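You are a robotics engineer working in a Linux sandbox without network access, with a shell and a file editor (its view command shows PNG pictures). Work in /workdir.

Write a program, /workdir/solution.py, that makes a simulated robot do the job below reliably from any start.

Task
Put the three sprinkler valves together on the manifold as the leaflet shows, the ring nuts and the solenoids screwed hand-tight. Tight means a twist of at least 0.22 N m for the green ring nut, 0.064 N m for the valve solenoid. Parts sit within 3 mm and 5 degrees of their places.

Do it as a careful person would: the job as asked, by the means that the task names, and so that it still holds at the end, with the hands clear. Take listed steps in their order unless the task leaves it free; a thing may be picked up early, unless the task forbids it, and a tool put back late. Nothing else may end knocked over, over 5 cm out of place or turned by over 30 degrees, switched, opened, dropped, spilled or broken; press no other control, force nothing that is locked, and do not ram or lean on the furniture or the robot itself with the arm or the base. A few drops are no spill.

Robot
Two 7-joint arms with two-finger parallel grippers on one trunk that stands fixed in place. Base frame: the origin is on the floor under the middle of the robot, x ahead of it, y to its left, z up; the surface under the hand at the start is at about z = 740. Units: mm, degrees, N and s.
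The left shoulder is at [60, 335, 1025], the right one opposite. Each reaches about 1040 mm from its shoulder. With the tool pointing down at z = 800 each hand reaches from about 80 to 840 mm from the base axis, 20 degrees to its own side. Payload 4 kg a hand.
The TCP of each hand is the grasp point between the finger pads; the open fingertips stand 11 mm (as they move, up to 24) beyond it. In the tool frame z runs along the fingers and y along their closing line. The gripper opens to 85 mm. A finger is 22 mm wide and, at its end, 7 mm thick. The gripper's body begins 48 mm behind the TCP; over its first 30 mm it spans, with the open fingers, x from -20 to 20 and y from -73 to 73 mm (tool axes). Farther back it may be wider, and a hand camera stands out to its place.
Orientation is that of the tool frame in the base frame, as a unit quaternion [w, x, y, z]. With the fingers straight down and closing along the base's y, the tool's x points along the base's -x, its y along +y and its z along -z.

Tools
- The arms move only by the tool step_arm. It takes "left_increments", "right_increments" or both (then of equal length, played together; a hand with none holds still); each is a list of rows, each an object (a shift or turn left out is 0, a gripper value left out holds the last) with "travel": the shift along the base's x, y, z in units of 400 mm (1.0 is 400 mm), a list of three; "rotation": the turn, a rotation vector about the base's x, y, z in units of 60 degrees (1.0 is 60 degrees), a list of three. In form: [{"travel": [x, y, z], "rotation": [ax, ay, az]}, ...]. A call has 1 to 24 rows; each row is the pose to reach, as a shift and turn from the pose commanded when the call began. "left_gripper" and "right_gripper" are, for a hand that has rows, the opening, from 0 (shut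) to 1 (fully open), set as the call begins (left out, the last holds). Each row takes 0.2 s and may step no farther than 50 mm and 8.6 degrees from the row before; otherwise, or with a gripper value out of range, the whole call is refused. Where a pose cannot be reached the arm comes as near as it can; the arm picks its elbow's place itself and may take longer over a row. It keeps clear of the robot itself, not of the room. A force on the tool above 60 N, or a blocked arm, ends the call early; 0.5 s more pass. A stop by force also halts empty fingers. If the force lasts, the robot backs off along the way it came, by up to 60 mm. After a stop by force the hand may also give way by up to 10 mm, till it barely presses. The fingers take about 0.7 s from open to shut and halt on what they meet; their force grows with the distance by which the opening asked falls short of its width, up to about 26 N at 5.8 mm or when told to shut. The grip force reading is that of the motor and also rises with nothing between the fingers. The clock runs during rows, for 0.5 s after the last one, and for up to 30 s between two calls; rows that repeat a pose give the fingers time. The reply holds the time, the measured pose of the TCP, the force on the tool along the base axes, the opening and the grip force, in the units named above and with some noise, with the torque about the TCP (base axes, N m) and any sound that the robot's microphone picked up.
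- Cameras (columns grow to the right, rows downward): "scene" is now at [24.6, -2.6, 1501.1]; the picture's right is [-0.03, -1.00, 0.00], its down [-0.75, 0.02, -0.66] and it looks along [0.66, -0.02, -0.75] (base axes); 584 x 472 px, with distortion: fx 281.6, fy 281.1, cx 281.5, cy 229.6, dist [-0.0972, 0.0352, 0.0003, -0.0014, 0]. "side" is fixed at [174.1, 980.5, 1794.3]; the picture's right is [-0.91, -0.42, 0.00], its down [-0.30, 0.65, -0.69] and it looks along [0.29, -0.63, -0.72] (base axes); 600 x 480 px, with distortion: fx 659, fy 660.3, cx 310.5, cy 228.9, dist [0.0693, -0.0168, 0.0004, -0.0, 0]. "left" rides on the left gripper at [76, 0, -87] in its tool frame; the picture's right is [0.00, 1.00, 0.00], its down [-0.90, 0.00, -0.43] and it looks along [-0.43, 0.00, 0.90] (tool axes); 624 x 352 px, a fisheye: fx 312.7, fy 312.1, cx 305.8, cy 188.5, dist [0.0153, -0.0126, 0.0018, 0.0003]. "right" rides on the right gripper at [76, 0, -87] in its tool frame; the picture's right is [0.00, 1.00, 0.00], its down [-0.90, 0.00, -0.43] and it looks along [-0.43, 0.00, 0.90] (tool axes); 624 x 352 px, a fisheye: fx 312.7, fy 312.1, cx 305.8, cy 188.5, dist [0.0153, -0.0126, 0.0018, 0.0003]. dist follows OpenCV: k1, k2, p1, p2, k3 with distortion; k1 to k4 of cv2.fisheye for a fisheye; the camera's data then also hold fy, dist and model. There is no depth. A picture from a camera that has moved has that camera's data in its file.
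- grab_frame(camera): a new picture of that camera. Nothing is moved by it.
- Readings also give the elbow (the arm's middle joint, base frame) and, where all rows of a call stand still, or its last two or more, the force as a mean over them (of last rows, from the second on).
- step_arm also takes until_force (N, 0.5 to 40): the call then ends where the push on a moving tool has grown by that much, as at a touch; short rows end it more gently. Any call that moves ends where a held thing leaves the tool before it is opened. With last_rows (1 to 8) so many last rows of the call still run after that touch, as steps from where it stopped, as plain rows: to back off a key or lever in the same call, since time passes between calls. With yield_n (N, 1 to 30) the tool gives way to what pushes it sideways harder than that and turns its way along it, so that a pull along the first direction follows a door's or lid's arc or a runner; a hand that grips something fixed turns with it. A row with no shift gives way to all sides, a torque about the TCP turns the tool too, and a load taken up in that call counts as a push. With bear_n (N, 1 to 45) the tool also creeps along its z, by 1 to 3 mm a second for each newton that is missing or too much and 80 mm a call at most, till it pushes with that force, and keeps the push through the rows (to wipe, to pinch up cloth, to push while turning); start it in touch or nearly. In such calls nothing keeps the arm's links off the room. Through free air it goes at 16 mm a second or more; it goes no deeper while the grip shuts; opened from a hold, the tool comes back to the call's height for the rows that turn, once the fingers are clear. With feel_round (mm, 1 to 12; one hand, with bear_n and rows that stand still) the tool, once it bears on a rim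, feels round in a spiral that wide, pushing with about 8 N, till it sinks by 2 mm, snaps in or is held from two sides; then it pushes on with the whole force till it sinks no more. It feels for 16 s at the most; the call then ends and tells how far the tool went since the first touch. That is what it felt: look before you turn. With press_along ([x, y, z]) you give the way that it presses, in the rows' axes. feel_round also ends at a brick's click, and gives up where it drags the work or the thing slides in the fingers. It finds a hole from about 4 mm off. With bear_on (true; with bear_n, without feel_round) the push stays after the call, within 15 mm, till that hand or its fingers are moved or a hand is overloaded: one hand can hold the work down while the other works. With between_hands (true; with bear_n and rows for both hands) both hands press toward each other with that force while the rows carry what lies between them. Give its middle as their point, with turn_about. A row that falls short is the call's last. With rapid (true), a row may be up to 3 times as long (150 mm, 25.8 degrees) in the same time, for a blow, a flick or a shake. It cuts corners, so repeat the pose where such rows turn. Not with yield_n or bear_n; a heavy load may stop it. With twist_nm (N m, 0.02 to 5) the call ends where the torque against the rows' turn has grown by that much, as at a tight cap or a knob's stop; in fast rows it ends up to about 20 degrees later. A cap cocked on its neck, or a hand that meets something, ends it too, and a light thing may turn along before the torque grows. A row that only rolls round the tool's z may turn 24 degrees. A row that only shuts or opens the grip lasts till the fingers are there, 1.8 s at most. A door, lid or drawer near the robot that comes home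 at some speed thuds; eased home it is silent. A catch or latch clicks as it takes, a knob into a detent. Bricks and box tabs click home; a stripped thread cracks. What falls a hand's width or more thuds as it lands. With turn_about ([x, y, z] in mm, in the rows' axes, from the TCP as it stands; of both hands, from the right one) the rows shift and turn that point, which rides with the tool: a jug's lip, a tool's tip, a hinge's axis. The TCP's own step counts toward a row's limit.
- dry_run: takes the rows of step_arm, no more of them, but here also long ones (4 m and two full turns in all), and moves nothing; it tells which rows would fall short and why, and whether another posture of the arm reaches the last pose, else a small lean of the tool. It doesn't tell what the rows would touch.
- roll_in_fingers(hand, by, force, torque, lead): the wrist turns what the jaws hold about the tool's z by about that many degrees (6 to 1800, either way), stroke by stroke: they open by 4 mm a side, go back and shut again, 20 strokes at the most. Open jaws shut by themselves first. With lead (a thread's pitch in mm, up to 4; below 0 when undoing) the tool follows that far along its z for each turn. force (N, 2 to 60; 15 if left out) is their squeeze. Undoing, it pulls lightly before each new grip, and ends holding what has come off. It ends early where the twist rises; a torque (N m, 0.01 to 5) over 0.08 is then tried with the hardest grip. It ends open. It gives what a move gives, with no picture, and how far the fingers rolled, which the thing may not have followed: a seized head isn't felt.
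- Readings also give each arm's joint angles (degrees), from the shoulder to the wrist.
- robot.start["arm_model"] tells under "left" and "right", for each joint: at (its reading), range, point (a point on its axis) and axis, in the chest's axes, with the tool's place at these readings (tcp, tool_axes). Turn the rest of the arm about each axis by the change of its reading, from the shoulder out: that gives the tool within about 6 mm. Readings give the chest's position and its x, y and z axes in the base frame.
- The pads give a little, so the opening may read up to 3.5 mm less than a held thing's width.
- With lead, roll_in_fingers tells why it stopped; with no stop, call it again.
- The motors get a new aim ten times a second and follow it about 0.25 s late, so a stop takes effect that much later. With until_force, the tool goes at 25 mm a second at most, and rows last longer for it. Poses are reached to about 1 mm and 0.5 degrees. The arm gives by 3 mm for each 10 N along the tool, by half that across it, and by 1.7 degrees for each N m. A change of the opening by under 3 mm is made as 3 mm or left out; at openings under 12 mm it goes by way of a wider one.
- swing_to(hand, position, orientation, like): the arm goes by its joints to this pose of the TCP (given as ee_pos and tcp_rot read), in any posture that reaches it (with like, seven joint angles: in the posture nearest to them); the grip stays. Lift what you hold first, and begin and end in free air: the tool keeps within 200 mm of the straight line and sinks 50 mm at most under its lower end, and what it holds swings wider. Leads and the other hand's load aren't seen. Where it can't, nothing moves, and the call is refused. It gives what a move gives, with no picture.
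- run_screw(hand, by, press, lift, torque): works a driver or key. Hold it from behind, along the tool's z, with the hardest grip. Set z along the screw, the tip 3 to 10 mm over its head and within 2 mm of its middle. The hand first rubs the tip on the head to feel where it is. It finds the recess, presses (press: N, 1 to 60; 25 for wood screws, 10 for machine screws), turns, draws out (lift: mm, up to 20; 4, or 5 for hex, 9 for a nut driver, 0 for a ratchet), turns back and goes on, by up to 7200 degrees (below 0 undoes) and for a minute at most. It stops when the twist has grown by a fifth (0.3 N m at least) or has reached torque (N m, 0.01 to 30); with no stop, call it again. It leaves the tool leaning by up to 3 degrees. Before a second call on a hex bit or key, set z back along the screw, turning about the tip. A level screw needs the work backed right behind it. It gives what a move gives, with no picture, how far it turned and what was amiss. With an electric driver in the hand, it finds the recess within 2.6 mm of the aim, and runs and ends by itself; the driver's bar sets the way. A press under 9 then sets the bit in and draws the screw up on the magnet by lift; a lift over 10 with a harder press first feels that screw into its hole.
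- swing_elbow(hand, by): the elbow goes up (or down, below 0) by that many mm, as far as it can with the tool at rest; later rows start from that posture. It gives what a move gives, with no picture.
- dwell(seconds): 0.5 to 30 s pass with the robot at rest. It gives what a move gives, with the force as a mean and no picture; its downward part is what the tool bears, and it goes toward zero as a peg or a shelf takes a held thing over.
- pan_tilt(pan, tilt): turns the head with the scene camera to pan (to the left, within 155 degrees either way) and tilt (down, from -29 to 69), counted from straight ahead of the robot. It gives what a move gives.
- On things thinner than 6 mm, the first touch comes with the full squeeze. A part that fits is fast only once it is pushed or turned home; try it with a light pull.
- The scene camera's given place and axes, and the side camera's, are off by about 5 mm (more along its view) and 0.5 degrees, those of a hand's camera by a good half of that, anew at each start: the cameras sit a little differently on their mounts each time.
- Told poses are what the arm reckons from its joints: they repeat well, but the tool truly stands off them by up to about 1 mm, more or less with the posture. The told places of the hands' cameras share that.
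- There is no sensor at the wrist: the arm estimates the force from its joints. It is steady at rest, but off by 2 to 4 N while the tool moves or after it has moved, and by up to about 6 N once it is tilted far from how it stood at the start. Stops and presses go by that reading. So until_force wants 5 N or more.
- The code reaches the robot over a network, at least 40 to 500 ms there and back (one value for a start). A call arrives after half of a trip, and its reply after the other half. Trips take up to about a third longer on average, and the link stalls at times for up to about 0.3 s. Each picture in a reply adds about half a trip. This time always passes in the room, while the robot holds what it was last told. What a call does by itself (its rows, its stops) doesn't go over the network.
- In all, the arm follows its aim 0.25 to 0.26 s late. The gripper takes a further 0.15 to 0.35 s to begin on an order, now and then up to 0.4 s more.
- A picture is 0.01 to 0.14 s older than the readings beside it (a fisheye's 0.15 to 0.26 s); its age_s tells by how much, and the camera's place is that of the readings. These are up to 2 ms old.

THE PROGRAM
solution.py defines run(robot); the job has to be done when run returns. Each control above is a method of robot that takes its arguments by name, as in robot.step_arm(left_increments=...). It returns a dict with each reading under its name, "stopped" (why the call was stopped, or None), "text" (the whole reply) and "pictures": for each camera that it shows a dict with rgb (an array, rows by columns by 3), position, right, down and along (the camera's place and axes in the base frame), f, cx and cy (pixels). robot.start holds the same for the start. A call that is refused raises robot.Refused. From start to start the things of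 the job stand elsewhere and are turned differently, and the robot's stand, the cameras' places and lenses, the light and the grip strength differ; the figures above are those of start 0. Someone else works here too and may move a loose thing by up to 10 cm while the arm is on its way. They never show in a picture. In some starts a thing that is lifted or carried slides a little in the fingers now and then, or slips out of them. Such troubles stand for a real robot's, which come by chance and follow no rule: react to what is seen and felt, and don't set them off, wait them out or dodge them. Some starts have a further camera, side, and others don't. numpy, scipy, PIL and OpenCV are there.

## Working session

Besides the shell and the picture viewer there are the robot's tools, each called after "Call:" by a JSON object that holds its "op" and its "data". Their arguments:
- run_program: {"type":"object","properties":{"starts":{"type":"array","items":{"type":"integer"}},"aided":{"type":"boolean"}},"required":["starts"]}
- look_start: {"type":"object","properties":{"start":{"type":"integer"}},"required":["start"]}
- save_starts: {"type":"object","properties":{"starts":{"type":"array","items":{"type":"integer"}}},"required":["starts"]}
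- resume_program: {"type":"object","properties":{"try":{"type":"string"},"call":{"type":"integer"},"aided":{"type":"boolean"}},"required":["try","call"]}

Start 0 reads:
clock: 0.0
left_ee_pos: [420.8, 185.6, 1090.9]
left_tcp_rot: [0.0, -0.001, 1.0, 0.0]
left_wrist_force: [0.0, 0.0, 0.0]
left_ft_torque: [0.0, 0.0, 0.0]
left_grip_width: 85.2
left_finger_force: 0.2
left_joint angles: [-1.4, 12.6, -29.4, 85.7, 6.2, 83.4, 151.8]
left_elbow: [148.0, 337.9, 1435.9]
right_ee_pos: [482.9, -250.8, 1072.2]
right_tcp_rot: [0.001, 0.0, 1.0, 0.001]
right_wrist_force: [0.0, 0.0, 0.0]
right_ft_torque: [0.0, 0.0, 0.0]
right_grip_width: 85.2
right_finger_force: 0.1
right_joint angles: [-29.8, 29.3, -66.7, 80.7, 26.7, 87.0, 144.7]
right_elbow: [229.1, -437.9, 1394.9]
chest position: [-0.1, 0.0, 1024.8]
chest axes: [[1.0, 0.0004, 0.0], [-0.0004, 1.0, 0.0], [0.0, 0.0, 1.0]]
head pan, tilt: [-1.9, 48.6]
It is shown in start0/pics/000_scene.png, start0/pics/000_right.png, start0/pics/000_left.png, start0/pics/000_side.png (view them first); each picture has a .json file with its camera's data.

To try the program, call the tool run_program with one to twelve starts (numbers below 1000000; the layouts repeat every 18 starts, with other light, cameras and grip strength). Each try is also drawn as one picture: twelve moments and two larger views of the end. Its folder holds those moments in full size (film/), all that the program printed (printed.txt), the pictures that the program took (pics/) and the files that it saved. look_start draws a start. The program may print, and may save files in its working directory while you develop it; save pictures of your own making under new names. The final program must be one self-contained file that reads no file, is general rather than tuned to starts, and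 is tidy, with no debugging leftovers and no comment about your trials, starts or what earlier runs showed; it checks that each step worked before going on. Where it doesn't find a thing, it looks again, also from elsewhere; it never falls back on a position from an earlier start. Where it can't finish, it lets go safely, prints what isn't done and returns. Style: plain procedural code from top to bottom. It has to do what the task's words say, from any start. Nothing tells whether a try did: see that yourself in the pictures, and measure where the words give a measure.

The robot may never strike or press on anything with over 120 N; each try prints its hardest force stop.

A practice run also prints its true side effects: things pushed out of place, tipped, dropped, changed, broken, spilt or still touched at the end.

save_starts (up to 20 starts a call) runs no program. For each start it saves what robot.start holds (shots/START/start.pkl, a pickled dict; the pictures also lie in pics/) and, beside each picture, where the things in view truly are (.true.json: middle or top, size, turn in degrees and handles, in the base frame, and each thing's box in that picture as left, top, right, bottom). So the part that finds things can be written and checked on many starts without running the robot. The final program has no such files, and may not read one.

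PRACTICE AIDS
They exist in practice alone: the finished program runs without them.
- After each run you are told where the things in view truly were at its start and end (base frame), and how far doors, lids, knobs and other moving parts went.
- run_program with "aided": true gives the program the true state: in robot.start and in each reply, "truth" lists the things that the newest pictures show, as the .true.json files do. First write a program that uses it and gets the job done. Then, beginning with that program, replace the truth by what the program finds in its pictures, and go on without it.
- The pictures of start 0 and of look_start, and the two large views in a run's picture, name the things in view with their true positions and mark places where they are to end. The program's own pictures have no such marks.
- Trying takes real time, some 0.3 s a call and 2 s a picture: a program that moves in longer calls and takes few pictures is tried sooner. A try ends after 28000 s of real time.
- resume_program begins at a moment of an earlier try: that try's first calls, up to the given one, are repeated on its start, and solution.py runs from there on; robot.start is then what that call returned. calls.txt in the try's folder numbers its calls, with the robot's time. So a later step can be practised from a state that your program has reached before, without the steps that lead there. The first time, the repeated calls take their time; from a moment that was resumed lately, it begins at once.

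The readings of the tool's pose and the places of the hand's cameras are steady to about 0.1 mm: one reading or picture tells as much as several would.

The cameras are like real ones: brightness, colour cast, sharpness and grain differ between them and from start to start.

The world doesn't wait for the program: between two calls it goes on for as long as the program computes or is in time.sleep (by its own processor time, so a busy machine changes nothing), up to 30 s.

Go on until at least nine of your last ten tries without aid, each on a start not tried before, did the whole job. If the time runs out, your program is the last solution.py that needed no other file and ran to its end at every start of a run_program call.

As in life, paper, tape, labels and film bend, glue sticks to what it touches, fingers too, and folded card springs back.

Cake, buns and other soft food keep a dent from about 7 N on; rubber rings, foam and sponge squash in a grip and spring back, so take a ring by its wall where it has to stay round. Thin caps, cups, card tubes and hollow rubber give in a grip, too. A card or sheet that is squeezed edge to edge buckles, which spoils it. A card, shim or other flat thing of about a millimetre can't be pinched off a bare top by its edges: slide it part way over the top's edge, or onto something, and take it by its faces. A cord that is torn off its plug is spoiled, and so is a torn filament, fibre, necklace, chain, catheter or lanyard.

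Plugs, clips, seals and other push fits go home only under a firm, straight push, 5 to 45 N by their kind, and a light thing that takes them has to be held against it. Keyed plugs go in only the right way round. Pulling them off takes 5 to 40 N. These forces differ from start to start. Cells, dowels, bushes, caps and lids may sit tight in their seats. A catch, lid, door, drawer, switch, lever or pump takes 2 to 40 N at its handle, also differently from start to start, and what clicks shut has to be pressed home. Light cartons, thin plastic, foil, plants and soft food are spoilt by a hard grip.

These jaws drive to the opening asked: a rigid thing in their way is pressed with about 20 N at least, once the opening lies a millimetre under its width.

```bash
cd /workdir; ls -laR . | head -50; for f in start0/pics/*.json; do echo $f; cat $f; echo; done; nproc; free -g; python3 -V; pip list 2>/dev/null
```

```text
.:
total 16
drwxr-xr-x  4 agent agent 4096 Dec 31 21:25 .
drwxr-xr-x 22 root  root  4096 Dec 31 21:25 ..
drwxr-xr-x  2 agent agent 4096 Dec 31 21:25 pics
drwxr-xr-x  3 agent agent 4096 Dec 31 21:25 start0

./pics:
total 8
drwxr-xr-x 2 agent agent 4096 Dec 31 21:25 .
drwxr-xr-x 4 agent agent 4096 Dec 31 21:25 ..

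./start0:
total 12
drwxr-xr-x 3 agent agent 4096 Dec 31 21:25 .
drwxr-xr-x 4 agent agent 4096 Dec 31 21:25 ..
drwxr-xr-x 2 agent agent 4096 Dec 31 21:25 pics

./start0/pics:
total 1476
drwxr-xr-x 2 agent agent   4096 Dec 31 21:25 .
drwxr-xr-x 3 agent agent   4096 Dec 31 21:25 ..
-rw-r--r-- 1 agent agent    268 Jan  1  1970 000_left.json
-rw-r--r-- 1 agent agent 307543 Jan  1  1970 000_left.png
-rw-r--r-- 1 agent agent    271 Jan  1  1970 000_right.json
-rw-r--r-- 1 agent agent 358113 Jan  1  1970 000_right.png
-rw-r--r-- 1 agent agent    272 Jan  1  1970 000_scene.json
-rw-r--r-- 1 agent agent 394529 Jan  1  1970 000_scene.png
-rw-r--r-- 1 agent agent    272 Jan  1  1970 000_side.json
-rw-r--r-- 1 agent agent 417422 Jan  1  1970 000_side.png
start0/pics/000_left.json
{"position": [344.0, 185.2, 1178.6], "right": [-0.001, 1.0, 0.0001], "down": [0.9026, 0.0009, 0.4306], "along": [0.4306, 0.0005, -0.9026], "f": 312.7, "cx": 305.8, "cy": 188.5, "fy": 312.1, "dist": [0.0153, -0.0126, 0.0018, 0.0003], "model": "fisheye", "age_s": 0.201}
start0/pics/000_right.json
{"position": [407.2, -251.3, 1158.6], "right": [0.0012, 1.0, 0.0003], "down": [0.9015, -0.0013, 0.4327], "along": [0.4327, -0.0002, -0.9015], "f": 312.7, "cx": 305.8, "cy": 188.5, "fy": 312.1, "dist": [0.0153, -0.0126, 0.0018, 0.0003], "model": "fisheye", "age_s": 0.248}
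start0/pics/000_scene.json
{"position": [24.6, -2.6, 1501.1], "right": [-0.032, -0.9995, 0.0], "down": [-0.7501, 0.024, -0.6609], "along": [0.6605, -0.0211, -0.7505], "f": 281.6, "cx": 281.5, "cy": 229.6, "fy": 281.1, "dist": [-0.0972, 0.0352, 0.0003, -0.0014, 0], "model": "radial", "age_s": 0.039}
start0/pics/000_side.json
{"position": [174.1, 980.5, 1794.3], "right": [-0.9095, -0.4158, 0.0], "down": [-0.2994, 0.6549, -0.6938], "along": [0.2885, -0.631, -0.7201], "f": 659.0, "cx": 310.5, "cy": 228.9, "fy": 660.3, "dist": [0.0693, -0.0168, 0.0004, -0.0, 0], "model": "radial", "age_s": 0.033}
2
               total        used        free      shared  buff/cache   available
Mem:               3           0           3           0           0           3
Swap:              0           0           0
Python 3.13.15
```

View /workdir/start0/pics/000_scene.png

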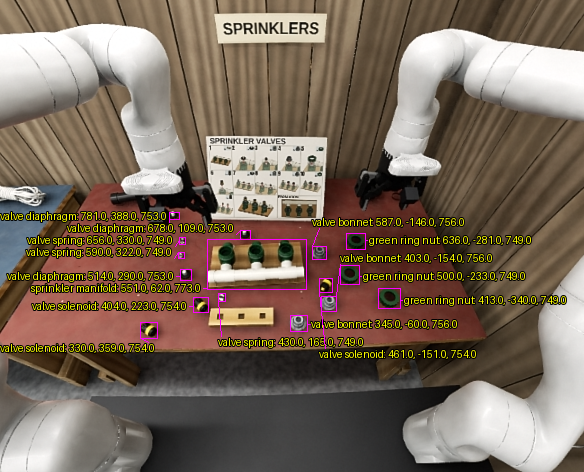

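View /workdir/start0/pics/000_right.png

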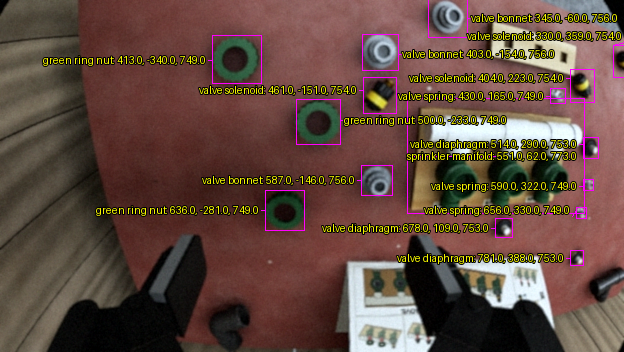

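View /workdir/start0/pics/000_left.png

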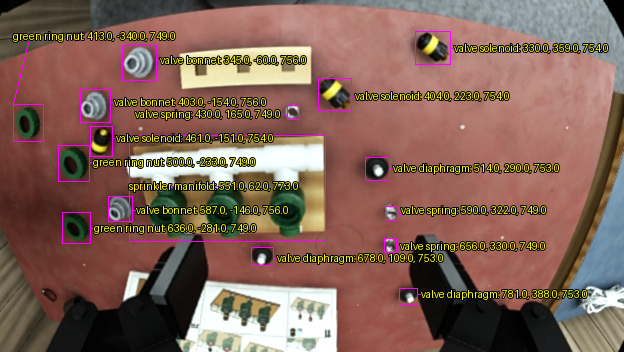

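View /workdir/start0/pics/000_side.png

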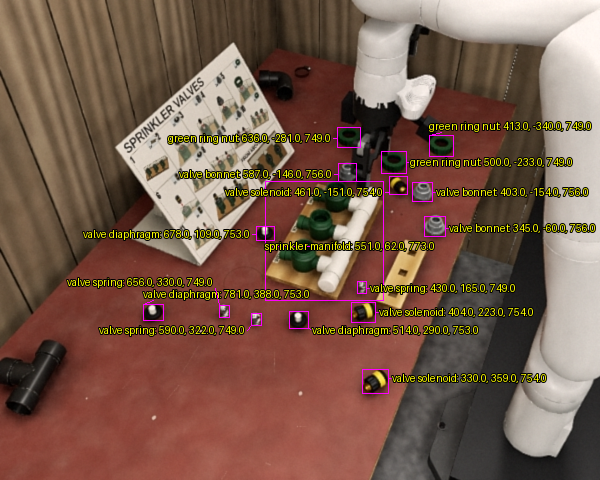

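Call:
{"op": "save_starts", "data": {"starts": [0,1,2,3,4,5,6,7,8,9,10,11,12,13,14,15,16,17]}}

```text
shots/0: start.pkl, pics/000_scene.true.json, pics/000_right.true.json, pics/000_left.true.json, pics/000_side.true.json
shots/1: start.pkl, pics/000_scene.true.json, pics/000_right.true.json, pics/000_left.true.json, pics/000_side.true.json
shots/2: start.pkl, pics/000_scene.true.json, pics/000_right.true.json, pics/000_left.true.json, pics/000_side.true.json
shots/3: start.pkl, pics/000_scene.true.json, pics/000_right.true.json, pics/000_left.true.json, pics/000_side.true.json
shots/4: start.pkl, pics/000_scene.true.json, pics/000_right.true.json, pics/000_left.true.json, pics/000_side.true.json
shots/5: start.pkl, pics/000_scene.true.json, pics/000_right.true.json, pics/000_left.true.json, pics/000_side.true.json
shots/6: start.pkl, pics/000_scene.true.json, pics/000_right.true.json, pics/000_left.true.json, pics/000_side.true.json
shots/7: start.pkl, pics/000_scene.true.json, pics/000_right.true.json, pics/000_left.true.json, pics/000_side.true.json
shots/8: start.pkl, pics/000_scene.true.json, pics/000_right.true.json, pics/000_left.true.json, pics/000_side.true.json
shots/9: start.pkl, pics/000_scene.true.json, pics/000_right.true.json, pics/000_left.true.json, pics/000_side.true.json
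shots/10: start.pkl, pics/000_scene.true.json, pics/000_right.true.json, pics/000_left.true.json, pics/000_side.true.json
shots/11: start.pkl, pics/000_scene.true.json, pics/000_right.true.json, pics/000_left.true.json, pics/000_side.true.json
shots/12: start.pkl, pics/000_scene.true.json, pics/000_right.true.json, pics/000_left.true.json, pics/000_side.true.json
shots/13: start.pkl, pics/000_scene.true.json, pics/000_right.true.json, pics/000_left.true.json, pics/000_side.true.json
shots/14: start.pkl, pics/000_scene.true.json, pics/000_right.true.json, pics/000_left.true.json, pics/000_side.true.json
shots/15: start.pkl, pics/000_scene.true.json, pics/000_right.true.json, pics/000_left.true.json, pics/000_side.true.json
shots/16: start.pkl, pics/000_scene.true.json, pics/000_right.true.json, pics/000_left.true.json, pics/000_side.true.json
shots/17: start.pkl, pics/000_scene.true.json, pics/000_right.true.json, pics/000_left.true.json, pics/000_side.true.json
```

Call:
{"op": "look_start", "data": {"start": 1}}

```text
clock: 0.0
left_ee_pos: [497.2, 219.8, 1016.6]
left_tcp_rot: [0.001, -0.001, 1.0, 0.0]
left_wrist_force: [0.0, 0.0, 0.0]
left_ft_torque: [0.0, 0.0, 0.0]
left_grip_width: 85.3
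left_finger_force: 0.0
left_joint angles: [-7.7, 24.3, -32.6, 85.2, 13.4, 74.3, 153.7]
left_elbow: [227.9, 358.9, 1410.0]
right_ee_pos: [442.2, -126.0, 1043.4]
right_tcp_rot: [0.001, -0.002, 1.0, 0.001]
right_wrist_force: [0.0, 0.0, 0.0]
right_ft_torque: [0.0, 0.0, 0.0]
right_grip_width: 85.3
right_finger_force: 0.1
right_joint angles: [2.0, 21.7, -37.8, 84.9, 13.4, 77.9, 139.6]
right_elbow: [211.8, -330.9, 1417.0]
chest position: [-0.0, 0.0, 1025.0]
chest axes: [[1.0, 0.0004, 0.0], [-0.0004, 1.0, 0.0], [0.0, 0.0, 1.0]]
head pan, tilt: [18.1, 63.2]
pictures: runs/002_start1/pics/000_scene.png, runs/002_start1/pics/000_right.png, runs/002_start1/pics/000_left.png, runs/002_start1/pics/000_side.png
```

```bash
cd /workdir; ls shots/0 shots/0/pics; cat shots/0/pics/000_scene.true.json; echo; python3 -c "
import pickle
d=pickle.load(open('shots/0/start.pkl','rb'))
for k,v in d.items():
    if k=='pictures':
        for c,p in v.items(): print(c,{a:(b if a!='rgb' else b.shape) for a,b in p.items()})
    else: print(k,repr(v))
"; python3 -c "
import numpy, scipy, cv2, PIL; print(numpy.__version__, scipy.__version__, cv2.__version__, PIL.__version__)"; python3 -c "import matplotlib"; python3 -c "import torch";python3 -c "import sklearn"; which gcc g++ cc
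```

```text
shots/0:
pics
start.pkl

shots/0/pics:
000_left.json
000_left.png
000_left.true.json
000_right.json
000_right.png
000_right.true.json
000_scene.json
000_scene.png
000_scene.true.json
000_side.json
000_side.png
000_side.true.json
{"time_s": 0.0, "things": [{"name": "sprinkler manifold", "centre": [551.0, 62.0, 773.0], "size": [300.0, 160.0, 66.0], "yaw": 92.0, "tilt": 0, "foot_top_z": [740.0, 806.0], "box": [207, 239, 306, 289]}, {"name": "valve diaphragm", "centre": [514.0, 290.0, 753.0], "size": [37.0, 37.0, 26.0], "yaw": -30.0, "tilt": 0, "foot_top_z": [740.0, 766.0], "box": [180, 269, 191, 280]}, {"name": "valve spring", "centre": [590.0, 322.0, 749.0], "size": [18.0, 17.0, 18.0], "yaw": -148.0, "tilt": 0, "foot_top_z": [740.0, 758.0], "box": [178, 252, 184, 258]}, {"name": "valve bonnet", "centre": [345.0, -60.0, 756.0], "size": [45.0, 45.0, 33.0], "yaw": -176.0, "tilt": 0, "foot_top_z": [740.0, 773.0], "box": [290, 315, 307, 331]}, {"name": "valve diaphragm", "centre": [781.0, 388.0, 753.0], "size": [37.0, 37.0, 26.0], "yaw": 146.0, "tilt": 0, "foot_top_z": [740.0, 766.0], "box": [169, 212, 179, 219]}, {"name": "valve spring", "centre": [430.0, 165.0, 749.0], "size": [18.0, 17.0, 18.0], "yaw": 166.0, "tilt": 0, "foot_top_z": [740.0, 758.0], "box": [218, 293, 225, 301]}, {"name": "valve bonnet", "centre": [403.0, -154.0, 756.0], "size": [45.0, 45.0, 33.0], "yaw": -100.0, "tilt": 0, "foot_top_z": [740.0, 773.0], "box": [321, 296, 336, 311]}, {"name": "valve diaphragm", "centre": [678.0, 109.0, 753.0], "size": [37.0, 37.0, 26.0], "yaw": -14.0, "tilt": 0, "foot_top_z": [740.0, 766.0], "box": [240, 230, 250, 239]}, {"name": "valve spring", "centre": [656.0, 330.0, 749.0], "size": [18.0, 17.0, 18.0], "yaw": 119.0, "tilt": 0, "foot_top_z": [740.0, 758.0], "box":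 [179, 237, 185, 244]}, {"name": "valve bonnet", "centre": [587.0, -146.0, 756.0], "size": [45.0, 45.0, 33.0], "yaw": 110.0, "tilt": 0, "foot_top_z": [740.0, 773.0], "box": [312, 246, 326, 259]}, {"name": "green ring nut", "centre": [500.0, -233.0, 749.0], "size": [59.0, 59.0, 18.0], "yaw": 78.0, "tilt": 0, "foot_top_z": [740.0, 758.0], "box": [340, 265, 359, 284]}, {"name": "valve solenoid", "centre": [461.0, -151.0, 754.0], "size": [28.0, 28.0, 47.0], "yaw": -124.0, "tilt": 90, "foot_top_z": [735.0, 773.0], "box": [319, 278, 332, 292]}, {"name": "green ring nut", "centre": [413.0, -340.0, 749.0], "size": [59.0, 59.0, 18.0], "yaw": 122.0, "tilt": 0, "foot_top_z": [740.0, 758.0], "box": [378, 288, 400, 308]}, {"name": "valve solenoid", "centre": [404.0, 223.0, 754.0], "size": [28.0, 28.0, 47.0], "yaw": -44.0, "tilt": 90, "foot_top_z": [736.0, 772.0], "box": [193, 297, 208, 312]}, {"name": "green ring nut", "centre": [636.0, -281.0, 749.0], "size": [59.0, 59.0, 18.0], "yaw": -90.0, "tilt": 0, "foot_top_z": [740.0, 758.0], "box": [346, 233, 365, 249]}, {"name": "valve solenoid", "centre": [330.0, 359.0, 754.0], "size": [28.0, 28.0, 47.0], "yaw": -30.0, "tilt": 90, "foot_top_z": [736.0, 772.0], "box": [140, 322, 157, 338]}]}
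stopped None
text 'clock: 0.0\nleft_ee_pos: [420.8, 185.6, 1090.9]\nleft_tcp_rot: [0.0, -0.001, 1.0, 0.0]\nleft_wrist_force: [0.0, 0.0, 0.0]\nleft_ft_torque: [0.0, 0.0, 0.0]\nleft_grip_width: 85.2\nleft_finger_force: 0.2\nleft_joint angles: [-1.4, 12.6, -29.4, 85.7, 6.2, 83.4, 151.8]\nleft_elbow: [148.0, 337.9, 1435.9]\nright_ee_pos: [482.9, -250.8, 1072.2]\nright_tcp_rot: [0.001, 0.0, 1.0, 0.001]\nright_wrist_force: [0.0, 0.0, 0.0]\nright_ft_torque: [0.0, 0.0, 0.0]\nright_grip_width: 85.2\nright_finger_force: 0.1\nright_joint angles: [-29.8, 29.3, -66.7, 80.7, 26.7, 87.0, 144.7]\nright_elbow: [229.1, -437.9, 1394.9]\nchest position: [-0.1, 0.0, 1024.8]\nchest axes: [[1.0, 0.0004, 0.0], [-0.0004, 1.0, 0.0], [0.0, 0.0, 1.0]]\nhead pan, tilt: [-1.9, 48.6]'
clock 0.0
left_ee_pos [420.8, 185.6, 1090.9]
left_tcp_rot [0.0, -0.001, 1.0, 0.0]
left_wrist_force [0.0, 0.0, 0.0]
left_ft_torque [0.0, 0.0, 0.0]
left_grip_width 85.2
left_finger_force 0.2
left_joint angles [-1.4, 12.6, -29.4, 85.7, 6.2, 83.4, 151.8]
left_elbow [148.0, 337.9, 1435.9]
right_ee_pos [482.9, -250.8, 1072.2]
right_tcp_rot [0.001, 0.0, 1.0, 0.001]
right_wrist_force [0.0, 0.0, 0.0]
right_ft_torque [0.0, 0.0, 0.0]
right_grip_width 85.2
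right_finger_force 0.1
right_joint angles [-29.8, 29.3, -66.7, 80.7, 26.7, 87.0, 144.7]
right_elbow [229.1, -437.9, 1394.9]
chest position [-0.1, 0.0, 1024.8]
chest axes [[1.0, 0.0004, 0.0], [-0.0004, 1.0, 0.0], [0.0, 0.0, 1.0]]
head pan, tilt [-1.9, 48.6]
scene {'position': array([  24.6,   -2.6, 1501.1]), 'right': array([-0.032 , -0.9995,  0.    ]), 'down': array([-0.7501,  0.024 , -0.6609]), 'along': array([ 0.6605, -0.0211, -0.7505]), 'f': 281.6, 'cx': 281.5, 'cy': 229.6, 'fy': 281.1, 'dist': array([-0.0972,  0.0352,  0.0003, -0.0014,  0.    ]), 'model': 'radial', 'age_s': 0.039, 'rgb': (472, 584, 3)}
right {'position': array([ 407.2, -251.3, 1158.6]), 'right': array([1.2e-03, 1.0e+00, 3.0e-04]), 'down': array([ 0.9015, -0.0013,  0.4327]), 'along': array([ 4.327e-01, -2.000e-04, -9.015e-01]), 'f': 312.7, 'cx': 305.8, 'cy': 188.5, 'fy': 312.1, 'dist': array([ 0.0153, -0.0126,  0.0018,  0.0003]), 'model': 'fisheye', 'age_s': 0.248, 'rgb': (352, 624, 3)}
left {'position': array([ 344. ,  185.2, 1178.6]), 'right': array([-1.e-03,  1.e+00,  1.e-04]), 'down': array([9.026e-01, 9.000e-04, 4.306e-01]), 'along': array([ 4.306e-01,  5.000e-04, -9.026e-01]), 'f': 312.7, 'cx': 305.8, 'cy': 188.5, 'fy': 312.1, 'dist': array([ 0.0153, -0.0126,  0.0018,  0.0003]), 'model': 'fisheye', 'age_s': 0.201, 'rgb': (352, 624, 3)}
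side {'position': array([ 174.1,  980.5, 1794.3]), 'right': array([-0.9095, -0.4158,  0.    ]), 'down': array([-0.2994,  0.6549, -0.6938]), 'along': array([ 0.2885, -0.631 , -0.7201]), 'f': 659.0, 'cx': 310.5, 'cy': 228.9, 'fy': 660.3, 'dist': array([ 0.0693, -0.0168,  0.0004, -0.    ,  0.    ]), 'model': 'radial', 'age_s': 0.033, 'rgb': (480, 600, 3)}
arm_model {'left': {'at': [-1.42, 12.6, -29.42, 85.66, 6.22, 83.38, 151.8], 'range': [[-175.0, 175.0], [-126.0, 126.0], [-175.0, 175.0], [2.0, 145.0], [-175.0, 175.0], [-117.0, 117.0], [-175.0, 175.0]], 'point': [[60.0, 330.0, -128.4], [59.9, 335.4, 0.0], [105.6, 342.9, 205.3], [148.6, 338.4, 411.3], [328.2, 235.2, 387.9], [421.0, 185.4, 375.6], [420.8, 185.4, 208.1]], 'axis': [[0.0, 0.0, -1.0], [-0.0247, 0.9997, 0.0], [0.2181, 0.0054, 0.9759], [0.4576, 0.8827, -0.1072], [0.876, -0.4682, -0.1157], [0.4714, 0.8819, 0.0004], [-0.0003, 0.0006, -1.0]], 'slides': [False, False, False, False, False, False, False], 'tcp': [420.8, 185.4, 66.1], 'tool_axes': [[-1.0, -0.0013, 0.0003], [-0.0013, 1.0, 0.0006], [-0.0003, 0.0006, -1.0]]}, 'right': {'at': [-29.85, 29.25, -66.66, 80.74, 26.72, 86.97, 144.66], 'range': [[-175.0, 175.0], [-126.0, 126.0], [-175.0, 175.0], [2.0, 145.0], [-175.0, 175.0], [-117.0, 117.0], [-175.0, 175.0]], 'point': [[60.0, -330.0, -128.4], [57.3, -334.7, 0.0], [143.3, -391.4, 183.6], [229.3, -437.8, 370.0], [396.0, -312.8, 362.3], [482.3, -251.5, 356.9], [482.5, -251.2, 189.5]], 'axis': [[0.0, 0.0, 1.0], [0.4977, 0.8673, 0.0], [-0.4238, 0.2432, -0.8725], [-0.4977, 0.7423, 0.4487], [-0.8151, -0.5771, 0.0506], [-0.5778, 0.8162, -0.0005], [-0.0021, -0.0009, 1.0]], 'slides': [False, False, False, False, False, False, False], 'tcp': [482.8, -251.1, 47.4], 'tool_axes': [[-1.0, 0.0007, -0.0021], [0.0007, 1.0, 0.0009],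 [0.0021, 0.0009, -1.0]]}}
2.3.5 1.16.1 4.12.0 12.3.0Traceback (most recent call last):
  File "<string>", line 1, in <module>
    import matplotlib
ModuleNotFoundError: No module named 'matplotlib'
Traceback (most recent call last):
  File "<string>", line 1, in <module>
    import torch
ModuleNotFoundError: No module named 'torch'
Traceback (most recent call last):
  File "<string>", line 1, in <module>
    import sklearn
ModuleNotFoundError: No module named 'sklearn'
which: no gcc in (/usr/local/sbin:/usr/local/bin:/usr/sbin:/usr/bin:/sbin:/bin)
which: no g++ in (/usr/local/sbin:/usr/local/bin:/usr/sbin:/usr/bin:/sbin:/bin)
which: no cc in (/usr/local/sbin:/usr/local/bin:/usr/sbin:/usr/bin:/sbin:/bin)
```

View /workdir/runs/002_start1/pics/000_scene.png

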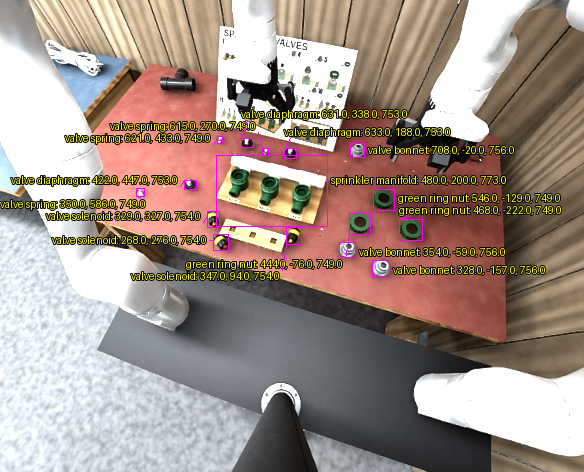

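```bash
cd /workdir; mkdir -p dev; cat > dev/mont.py <<'E'
import sys, cv2, numpy as np
def mont(files, cols, out, scale=1.0, labels=None):
    ims=[cv2.imread(f) if isinstance(f,str) else f for f in files]
    ims=[cv2.resize(i,None,fx=scale,fy=scale,interpolation=cv2.INTER_AREA if scale<1 else cv2.INTER_CUBIC) for i in ims]
    h=max(i.shape[0] for i in ims); w=max(i.shape[1] for i in ims)
    rows=(len(ims)+cols-1)//cols
    M=np.zeros((rows*h,cols*w,3),np.uint8)
    for k,i in enumerate(ims):
        r,c=divmod(k,cols); M[r*h:r*h+i.shape[0],c*w:c*w+i.shape[1]]=i
        if labels: cv2.putText(M,str(labels[k]),(c*w+3,r*h+14),0,0.5,(0,255,255),1)
    cv2.imwrite(out,M)
if __name__=='__main__':
    out=sys.argv[1]; cols=int(sys.argv[2]); sc=float(sys.argv[3]); fs=sys.argv[4:]
    mont(fs,cols,out,sc,[f.split('/')[-1][:-4] for f in fs])
E
python3 - <<'E'
import sys; sys.path.insert(0,'dev')
from mont import mont
import json,pickle,glob
mont([f'shots/{i}/pics/000_scene.png' for i in range(9)],3,'dev/m1.png',1.0,list(range(9)))
mont([f'shots/{i}/pics/000_scene.png' for i in range(9,18)],3,'dev/m2.png',1.0,list(range(9,18)))
for i in range(18):
    T={}
    for f in glob.glob(f'shots/{i}/pics/*.true.json'):
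        for t in json.load(open(f))['things']:
            T[(t['name'],tuple(t['centre']))]=t
    d=pickle.load(open(f'shots/{i}/start.pkl','rb'))
    print(i,d['head pan, tilt'],d['chest position'],d['left_ee_pos'],d['right_ee_pos'], list(d['pictures']))
    for n in sorted({k[0] for k in T}):
        print('   ',n,[ (tuple(int(x) for x in t['centre']),int(t['yaw']),t['tilt']) for k,t in T.items() if k[0]==n], {tuple(t['size']) for k,t in T.items() if k[0]==n})
E
```

```text
0 [-1.9, 48.6] [-0.1, 0.0, 1024.8] [420.8, 185.6, 1090.9] [482.9, -250.8, 1072.2] ['scene', 'right', 'left', 'side']
    green ring nut [((500, -233, 749), 78, 0), ((413, -340, 749), 122, 0), ((636, -281, 749), -90, 0)] {(59.0, 59.0, 18.0)}
    sprinkler manifold [((551, 62, 773), 92, 0)] {(300.0, 160.0, 66.0)}
    valve bonnet [((345, -60, 756), -176, 0), ((403, -154, 756), -100, 0), ((587, -146, 756), 110, 0)] {(45.0, 45.0, 33.0)}
    valve diaphragm [((514, 290, 753), -30, 0), ((781, 388, 753), 146, 0), ((678, 109, 753), -14, 0)] {(37.0, 37.0, 26.0)}
    valve solenoid [((461, -151, 754), -124, 90), ((404, 223, 754), -44, 90), ((330, 359, 754), -30, 90)] {(28.0, 28.0, 47.0)}
    valve spring [((590, 322, 749), -148, 0), ((430, 165, 749), 166, 0), ((656, 330, 749), 119, 0)] {(18.0, 17.0, 18.0)}
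1 [18.1, 63.2] [-0.0, 0.0, 1025.0] [497.2, 219.8, 1016.6] [442.2, -126.0, 1043.4] ['scene', 'right', 'left', 'side']
    green ring nut [((468, -222, 749), -71, 0), ((444, -76, 749), -171, 0), ((546, -129, 749), -90, 0)] {(59.0, 59.0, 18.0)}
    sprinkler manifold [((480, 200, 773), -90, 0)] {(300.0, 160.0, 66.0)}
    valve bonnet [((708, -20, 756), 65, 0), ((328, -157, 756), -97, 0), ((354, -59, 756), 142, 0)] {(45.0, 45.0, 33.0)}
    valve diaphragm [((422, 447, 753), 149, 0), ((633, 188, 753), -148, 0), ((631, 338, 753), 20, 0)] {(37.0, 37.0, 26.0)}
    valve solenoid [((329, 327, 754), -51, 90), ((268, 276, 754), 148, 90), ((347, 94, 754), 85, 90)] {(28.0, 28.0, 47.0)}
    valve spring [((621, 433, 749), -94, 0), ((615, 270, 749), -152, 0), ((350, 586, 749), 122, 0)] {(18.0, 17.0, 18.0)}
2 [8.8, 60.3] [-0.1, 0.1, 1024.8] [437.7, 141.2, 1078.7] [486.4, -242.2, 1005.3] ['scene', 'right', 'left', 'side']
    green ring nut [((410, -293, 749), 84, 0), ((572, -199, 749), 87, 0), ((698, -228, 749), -97, 0)] {(59.0, 59.0, 18.0)}
    sprinkler manifold [((510, 94, 773), 87, 0)] {(300.0, 160.0, 66.0)}
    valve bonnet [((403, -203, 756), 70, 0), ((375, -87, 756), 175, 0), ((654, -77, 756), -61, 0)] {(45.0, 45.0, 33.0)}
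    valve diaphragm [((415, 415, 753), 96, 0), ((332, 266, 753), 168, 0), ((586, 436, 753), -168, 0)] {(37.0, 37.0, 26.0)}
    valve solenoid [((400, 353, 754), -25, 90), ((346, 173, 754), 61, 90), ((649, 24, 754), -166, 90)] {(28.0, 28.0, 47.0)}
    valve spring [((421, 532, 749), 119, 0), ((482, 300, 749), 53, 0), ((443, 315, 749), 84, 0)] {(18.0, 17.0, 18.0)}
3 [4.0, 58.0] [-0.1, -0.2, 1024.8] [490.9, 231.2, 1019.7] [472.5, -269.3, 1037.4] ['scene', 'right', 'left', 'side']
    green ring nut [((428, -139, 749), -58, 0), ((302, -127, 749), -57, 0), ((559, -247, 749), 146, 0)] {(59.0, 59.0, 18.0)}
    sprinkler manifold [((465, 151, 773), -98, 0)] {(300.0, 160.0, 66.0)}
    valve bonnet [((322, -214, 756), 89, 0), ((323, -325, 756), 84, 0), ((520, -132, 756), -95, 0)] {(45.0, 45.0, 33.0)}
    valve diaphragm [((544, 523, 753), -91, 0), ((370, 473, 753), -98, 0), ((576, 388, 753), -55, 0)] {(37.0, 37.0, 26.0)}
    valve solenoid [((218, 304, 754), 34, 90), ((205, -131, 754), 176, 90), ((315, 333, 754), -6, 90)] {(28.0, 28.0, 47.0)}
    valve spring [((599, 224, 749), 53, 0), ((355, 395, 749), 178, 0), ((511, 430, 749), 14, 0)] {(18.0, 17.0, 18.0)}
4 [12.8, 56.8] [-0.0, -0.1, 1024.8] [513.7, 179.0, 1025.9] [497.3, -218.0, 1003.4] ['scene', 'right', 'left', 'side']
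    green ring nut [((337, -228, 749), -113, 0), ((463, -251, 749), 140, 0), ((567, -136, 749), -138, 0)] {(59.0, 59.0, 18.0)}
    sprinkler manifold [((530, 150, 773), -90, 0)] {(300.0, 160.0, 66.0)}
    valve bonnet [((460, -55, 756), 112, 0), ((342, -4, 756), 137, 0), ((645, -42, 756), -176, 0)] {(45.0, 45.0, 33.0)}
    valve diaphragm [((411, 351, 753), -89, 0), ((600, 394, 753), 80, 0), ((748, 500, 753), -134, 0)] {(37.0, 37.0, 26.0)}
    valve solenoid [((409, 503, 754), 171, 90), ((425, 83, 754), -12, 90), ((474, -147, 754), -43, 90)] {(28.0, 28.0, 47.0)}
    valve spring [((678, 221, 749), 70, 0), ((328, 302, 749), 48, 0), ((658, 325, 749), 4, 0)] {(18.0, 17.0, 18.0)}
5 [27.5, 62.4] [0.2, 0.0, 1024.8] [522.3, 393.6, 1071.5] [374.4, -34.5, 1060.7] ['scene', 'right', 'left', 'side']
    green ring nut [((531, -8, 749), -31, 0), ((303, -54, 749), -55, 0), ((421, -92, 749), -120, 0)] {(59.0, 59.0, 18.0)}
    sprinkler manifold [((430, 250, 773), -90, 0)] {(300.0, 160.0, 66.0)}
    valve bonnet [((373, 47, 756), -5, 0), ((592, 226, 756), 46, 0), ((577, 88, 756), -120, 0)] {(45.0, 45.0, 33.0)}
    valve diaphragm [((306, 433, 753), 106, 0), ((501, 461, 753), -31, 0), ((522, 571, 753), 38, 0)] {(37.0, 37.0, 26.0)}
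    valve solenoid [((362, 588, 754), 39, 90), ((243, 177, 754), -50, 90), ((215, 42, 754), 141, 90)] {(28.0, 28.0, 47.0)}
    valve spring [((218, 419, 749), -4, 0), ((549, 297, 749), -81, 0), ((422, 434, 749), 85, 0)] {(18.0, 17.0, 18.0)}
6 [16.8, 53.6] [0.1, 0.0, 1024.8] [463.7, 283.2, 1075.9] [439.1, -135.3, 1072.9] ['scene', 'right', 'left', 'side']
    green ring nut [((472, -12, 749), -63, 0), ((516, -179, 749), -22, 0), ((620, -89, 749), 77, 0)] {(59.0, 59.0, 18.0)}
    sprinkler manifold [((607, 245, 773), 77, 0)] {(300.0, 160.0, 66.0)}
    valve bonnet [((552, 4, 756), 92, 0), ((646, 3, 756), -59, 0), ((391, 77, 756), -54, 0)] {(45.0, 45.0, 33.0)}
    valve diaphragm [((634, 593, 753), 66, 0), ((457, 461, 753), -170, 0), ((550, 487, 753), -99, 0)] {(37.0, 37.0, 26.0)}
    valve solenoid [((380, 416, 754), 14, 90), ((405, 579, 754), -46, 90), ((351, 289, 754), 178, 90)] {(28.0, 28.0, 47.0)}
    valve spring [((460, 600, 749), 164, 0), ((725, 503, 749), -124, 0), ((698, 461, 749), 39, 0)] {(18.0, 17.0, 18.0)}
7 [6.4, 61.9] [-0.0, -0.2, 1024.8] [430.2, 163.4, 1091.8] [518.4, -161.9, 1009.0] ['scene', 'right', 'left', 'side']
    green ring nut [((273, -228, 749), 82, 0), ((439, -162, 749), 11, 0), ((607, -104, 749), 66, 0)] {(59.0, 59.0, 18.0)}
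    sprinkler manifold [((414, 148, 773), -93, 0)] {(300.0, 160.0, 66.0)}
    valve bonnet [((501, -60, 756), 30, 0), ((443, -262, 756), 164, 0), ((475, 345, 756), -2, 0)] {(45.0, 45.0, 33.0)}
    valve diaphragm [((446, 471, 753), 151, 0), ((300, 369, 753), 107, 0), ((231, 309, 753), 143, 0)] {(37.0, 37.0, 26.0)}
    valve solenoid [((551, 150, 754), 93, 90), ((207, -153, 754), 133, 90), ((268, 29, 754), 22, 90)] {(28.0, 28.0, 47.0)}
    valve spring [((589, 363, 749), 105, 0), ((366, 451, 749), 50, 0), ((726, 436, 749), 40, 0)] {(18.0, 17.0, 18.0)}
8 [0.5, 46.2] [0.0, -0.1, 1024.8] [528.9, 125.5, 1026.2] [453.5, -299.9, 1065.1] ['scene', 'right', 'left', 'side']
    green ring nut [((805, -112, 749), -2, 0), ((775, 68, 749), 40, 0), ((510, -315, 749), 179, 0)] {(59.0, 59.0, 18.0)}
    sprinkler manifold [((613, 102, 773), -84, 0)] {(300.0, 160.0, 66.0)}
    valve bonnet [((498, -135, 756), -45, 0), ((426, -232, 756), -121, 0), ((660, -263, 756), 96, 0)] {(45.0, 45.0, 33.0)}
    valve diaphragm [((685, 337, 753), 19, 0), ((584, 351, 753), 136, 0), ((816, 169, 753), -169, 0)] {(37.0, 37.0, 26.0)}
    valve solenoid [((761, 168, 754), 6, 90), ((453, 301, 754), -138, 90), ((600, -162, 754), 56, 90)] {(28.0, 28.0, 47.0)}
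    valve spring [((474, 245, 749), 157, 0), ((575, 428, 749), 90, 0), ((738, 385, 749), 57, 0)] {(18.0, 17.0, 18.0)}
9 [-7.5, 60.3] [-0.1, -0.1, 1024.9] [539.6, 71.0, 1096.1] [461.2, -424.3, 1067.2] ['scene', 'right', 'left', 'side']
    green ring nut [((390, -311, 749), -159, 0), ((477, -326, 749), 172, 0), ((415, -122, 749), -54, 0)] {(59.0, 59.0, 18.0)}
    sprinkler manifold [((571, 20, 773), -89, 0)] {(300.0, 160.0, 66.0)}
    valve bonnet [((314, -101, 756), -112, 0), ((295, -384, 756), -122, 0), ((633, -192, 756), 110, 0)] {(45.0, 45.0, 33.0)}
    valve diaphragm [((509, 361, 753), 31, 0), ((438, -10, 753), 32, 0), ((608, 367, 753), 56, 0)] {(37.0, 37.0, 26.0)}
    valve solenoid [((280, 265, 754), 45, 90), ((266, 167, 754), 16, 90), ((354, -236, 754), -159, 90)] {(28.0, 28.0, 47.0)}
    valve spring [((643, 294, 749), -17, 0), ((429, 111, 749), 172, 0), ((532, 225, 749), -32, 0)] {(18.0, 17.0, 18.0)}
10 [2.5, 56.5] [-0.1, 0.1, 1024.7] [450.2, 96.8, 1066.2] [457.1, -293.8, 1060.2] ['scene', 'right', 'left', 'side']
    green ring nut [((366, -299, 749), 36, 0), ((443, -165, 749), -116, 0), ((763, -143, 749), -158, 0)] {(59.0, 59.0, 18.0)}
    sprinkler manifold [((499, 110, 773), -92, 0)] {(300.0, 160.0, 66.0)}
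    valve bonnet [((370, -81, 756), 92, 0), ((581, -270, 756), 39, 0), ((576, -130, 756), 33, 0)] {(45.0, 45.0, 33.0)}
    valve diaphragm [((300, 178, 753), 156, 0), ((345, 366, 753), 79, 0), ((581, 459, 753), 120, 0)] {(37.0, 37.0, 26.0)}
    valve solenoid [((315, 295, 754), -102, 90), ((607, 318, 754), 109, 90), ((300, 11, 754), 122, 90)] {(28.0, 28.0, 47.0)}
    valve spring [((501, 479, 749), 47, 0), ((552, 363, 749), 133, 0), ((628, 215, 749), -112, 0)] {(18.0, 17.0, 18.0)}
11 [2.5, 51.8] [-0.2, 0.1, 1024.8] [533.8, 101.1, 1021.3] [471.6, -269.0, 1051.3] ['scene', 'right', 'left', 'side']
    green ring nut [((454, -210, 749), 19, 0), ((495, -346, 749), 15, 0), ((593, -269, 749), 72, 0)] {(59.0, 59.0, 18.0)}
    sprinkler manifold [((635, 76, 773), -90, 0)] {(300.0, 160.0, 66.0)}
    valve bonnet [((497, -120, 756), 64, 0), ((579, -161, 756), -50, 0), ((760, -152, 756), 158, 0)] {(45.0, 45.0, 33.0)}
    valve diaphragm [((516, 374, 753), -128, 0), ((871, 364, 753), -5, 0), ((595, 487, 753), 79, 0)] {(37.0, 37.0, 26.0)}
    valve solenoid [((455, 368, 754), 12, 90), ((550, 292, 754), 180, 90), ((762, -43, 754), -92, 90)] {(28.0, 28.0, 47.0)}
    valve spring [((522, 145, 749), 71, 0), ((641, 284, 749), -156, 0), ((763, 174, 749), 82, 0)] {(18.0, 17.0, 18.0)}
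12 [18.7, 52.5] [0.2, 0.2, 1024.7] [479.5, 255.6, 995.9] [510.0, -187.6, 1034.2] ['scene', 'right', 'left', 'side']
    green ring nut [((563, -151, 749), -86, 0), ((548, -49, 749), -172, 0), ((348, -81, 749), -166, 0)] {(59.0, 59.0, 18.0)}
    sprinkler manifold [((580, 200, 773), -90, 0)] {(300.0, 160.0, 66.0)}
    valve bonnet [((672, -23, 756), -80, 0), ((454, -155, 756), 114, 0), ((662, -150, 756), -108, 0)] {(45.0, 45.0, 33.0)}
    valve diaphragm [((859, 416, 753), 136, 0), ((551, 608, 753), 9, 0), ((739, 82, 753), -8, 0)] {(37.0, 37.0, 26.0)}
    valve solenoid [((691, 346, 754), -75, 90), ((453, -2, 754), -130, 90), ((365, 19, 754), -60, 90)] {(28.0, 28.0, 47.0)}
    valve spring [((585, 434, 749), -111, 0), ((446, 487, 749), 178, 0), ((687, 130, 749), -98, 0)] {(18.0, 17.0, 18.0)}
13 [13.5, 56.8] [0.1, 0.0, 1024.8] [430.5, 160.8, 1053.7] [433.7, -154.0, 1076.1] ['scene', 'right', 'left', 'side']
    green ring nut [((456, -6, 749), -118, 0), ((472, -119, 749), 40, 0), ((358, -63, 749), 80, 0)] {(59.0, 59.0, 18.0)}
    sprinkler manifold [((530, 200, 773), -90, 0)] {(300.0, 160.0, 66.0)}
    valve bonnet [((339, 59, 756), -162, 0), ((601, -31, 756), -161, 0), ((644, -168, 756), 26, 0)] {(45.0, 45.0, 33.0)}
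    valve diaphragm [((557, 425, 753), -44, 0), ((391, 354, 753), 26, 0), ((505, 584, 753), 91, 0)] {(37.0, 37.0, 26.0)}
    valve solenoid [((426, 485, 754), -105, 90), ((420, 174, 754), 95, 90), ((357, -144, 754), 122, 90)] {(28.0, 28.0, 47.0)}
    valve spring [((657, 234, 749), -8, 0), ((753, 406, 749), -128, 0), ((432, 429, 749), -160, 0)] {(18.0, 17.0, 18.0)}
14 [3.8, 60.1] [0.0, 0.1, 1024.7] [530.0, 119.0, 992.0] [418.9, -189.1, 1101.5] ['scene', 'right', 'left', 'side']
    green ring nut [((541, -202, 749), -60, 0), ((420, -47, 749), -96, 0), ((429, -152, 749), 89, 0)] {(59.0, 59.0, 18.0)}
    sprinkler manifold [((651, 49, 773), -103, 0)] {(300.0, 160.0, 66.0)}
    valve bonnet [((498, -55, 756), 96, 0), ((728, -200, 756), -149, 0), ((650, -168, 756), -35, 0)] {(45.0, 45.0, 33.0)}
    valve diaphragm [((695, 346, 753), -115, 0), ((760, 260, 753), 65, 0), ((576, 276, 753), 174, 0)] {(37.0, 37.0, 26.0)}
    valve solenoid [((556, 484, 754), 167, 90), ((455, 418, 754), 55, 90), ((401, 0, 754), 57, 90)] {(28.0, 28.0, 47.0)}
    valve spring [((521, 283, 749), -173, 0), ((603, 400, 749), -6, 0), ((787, 412, 749), 143, 0)] {(18.0, 17.0, 18.0)}
15 [18.3, 63.2] [0.1, -0.1, 1024.7] [442.1, 127.6, 1098.4] [509.2, -189.4, 1014.6] ['scene', 'right', 'left', 'side']
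    green ring nut [((265, -218, 749), -73, 0), ((457, -96, 749), 15, 0), ((577, -65, 749), -72, 0)] {(59.0, 59.0, 18.0)}
    sprinkler manifold [((439, 176, 773), -106, 0)] {(300.0, 160.0, 66.0)}
    valve bonnet [((656, -161, 756), -127, 0), ((289, -79, 756), -166, 0), ((480, -221, 756), -96, 0)] {(45.0, 45.0, 33.0)}
    valve diaphragm [((253, 480, 753), -104, 0), ((534, 401, 753), -100, 0), ((426, 453, 753), 179, 0)] {(37.0, 37.0, 26.0)}
    valve solenoid [((227, 228, 754), 1, 90), ((311, 484, 754), 120, 90), ((233, 64, 754), -179, 90)] {(28.0, 28.0, 47.0)}
    valve spring [((255, 384, 749), -20, 0), ((269, 279, 749), -6, 0), ((421, 543, 749), 113, 0)] {(18.0, 17.0, 18.0)}
16 [11.6, 67.0] [-0.0, 0.1, 1024.8] [463.5, 285.5, 1012.1] [504.4, -201.7, 1012.4] ['scene', 'right', 'left', 'side']
    green ring nut [((359, -218, 749), -23, 0), ((403, -38, 749), -69, 0), ((544, -26, 749), 165, 0)] {(59.0, 59.0, 18.0)}
    sprinkler manifold [((480, 200, 773), -90, 0)] {(300.0, 160.0, 66.0)}
    valve bonnet [((613, 87, 756), 179, 0), ((318, -26, 756), -40, 0), ((589, -129, 756), -142, 0)] {(45.0, 45.0, 33.0)}
    valve diaphragm [((562, 472, 753), 108, 0), ((408, 423, 753), 172, 0), ((328, 426, 753), 91, 0)] {(37.0, 37.0, 26.0)}
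    valve solenoid [((371, 525, 754), -122, 90), ((255, -33, 754), 71, 90), ((356, 64, 754), 23, 90)] {(28.0, 28.0, 47.0)}
    valve spring [((555, 554, 749), 15, 0), ((595, 289, 749), 178, 0), ((265, 321, 749), -28, 0)] {(18.0, 17.0, 18.0)}
17 [10.5, 65.0] [-0.1, -0.2, 1024.7] [536.2, 325.2, 996.9] [436.3, -146.2, 1048.4] ['scene', 'right', 'left', 'side']
    green ring nut [((493, -167, 749), 173, 0), ((461, 34, 749), 165, 0), ((600, -79, 749), 4, 0)] {(59.0, 59.0, 18.0)}
    sprinkler manifold [((520, 265, 773), 110, 0)] {(300.0, 160.0, 66.0)}
    valve bonnet [((418, -262, 756), -163, 0), ((340, 48, 756), 67, 0), ((571, 33, 756), -72, 0)] {(45.0, 45.0, 33.0)}
    valve diaphragm [((400, 572, 753), 78, 0), ((510, 479, 753), 29, 0), ((655, 484, 753), -135, 0)] {(37.0, 37.0, 26.0)}
    valve solenoid [((273, -59, 754), 19, 90), ((257, 58, 754), 161, 90), ((431, -90, 754), -66, 90)] {(28.0, 28.0, 47.0)}
    valve spring [((288, 458, 749), -167, 0), ((292, 371, 749), 158, 0), ((340, 456, 749), 0, 0)] {(18.0, 17.0, 18.0)}
```

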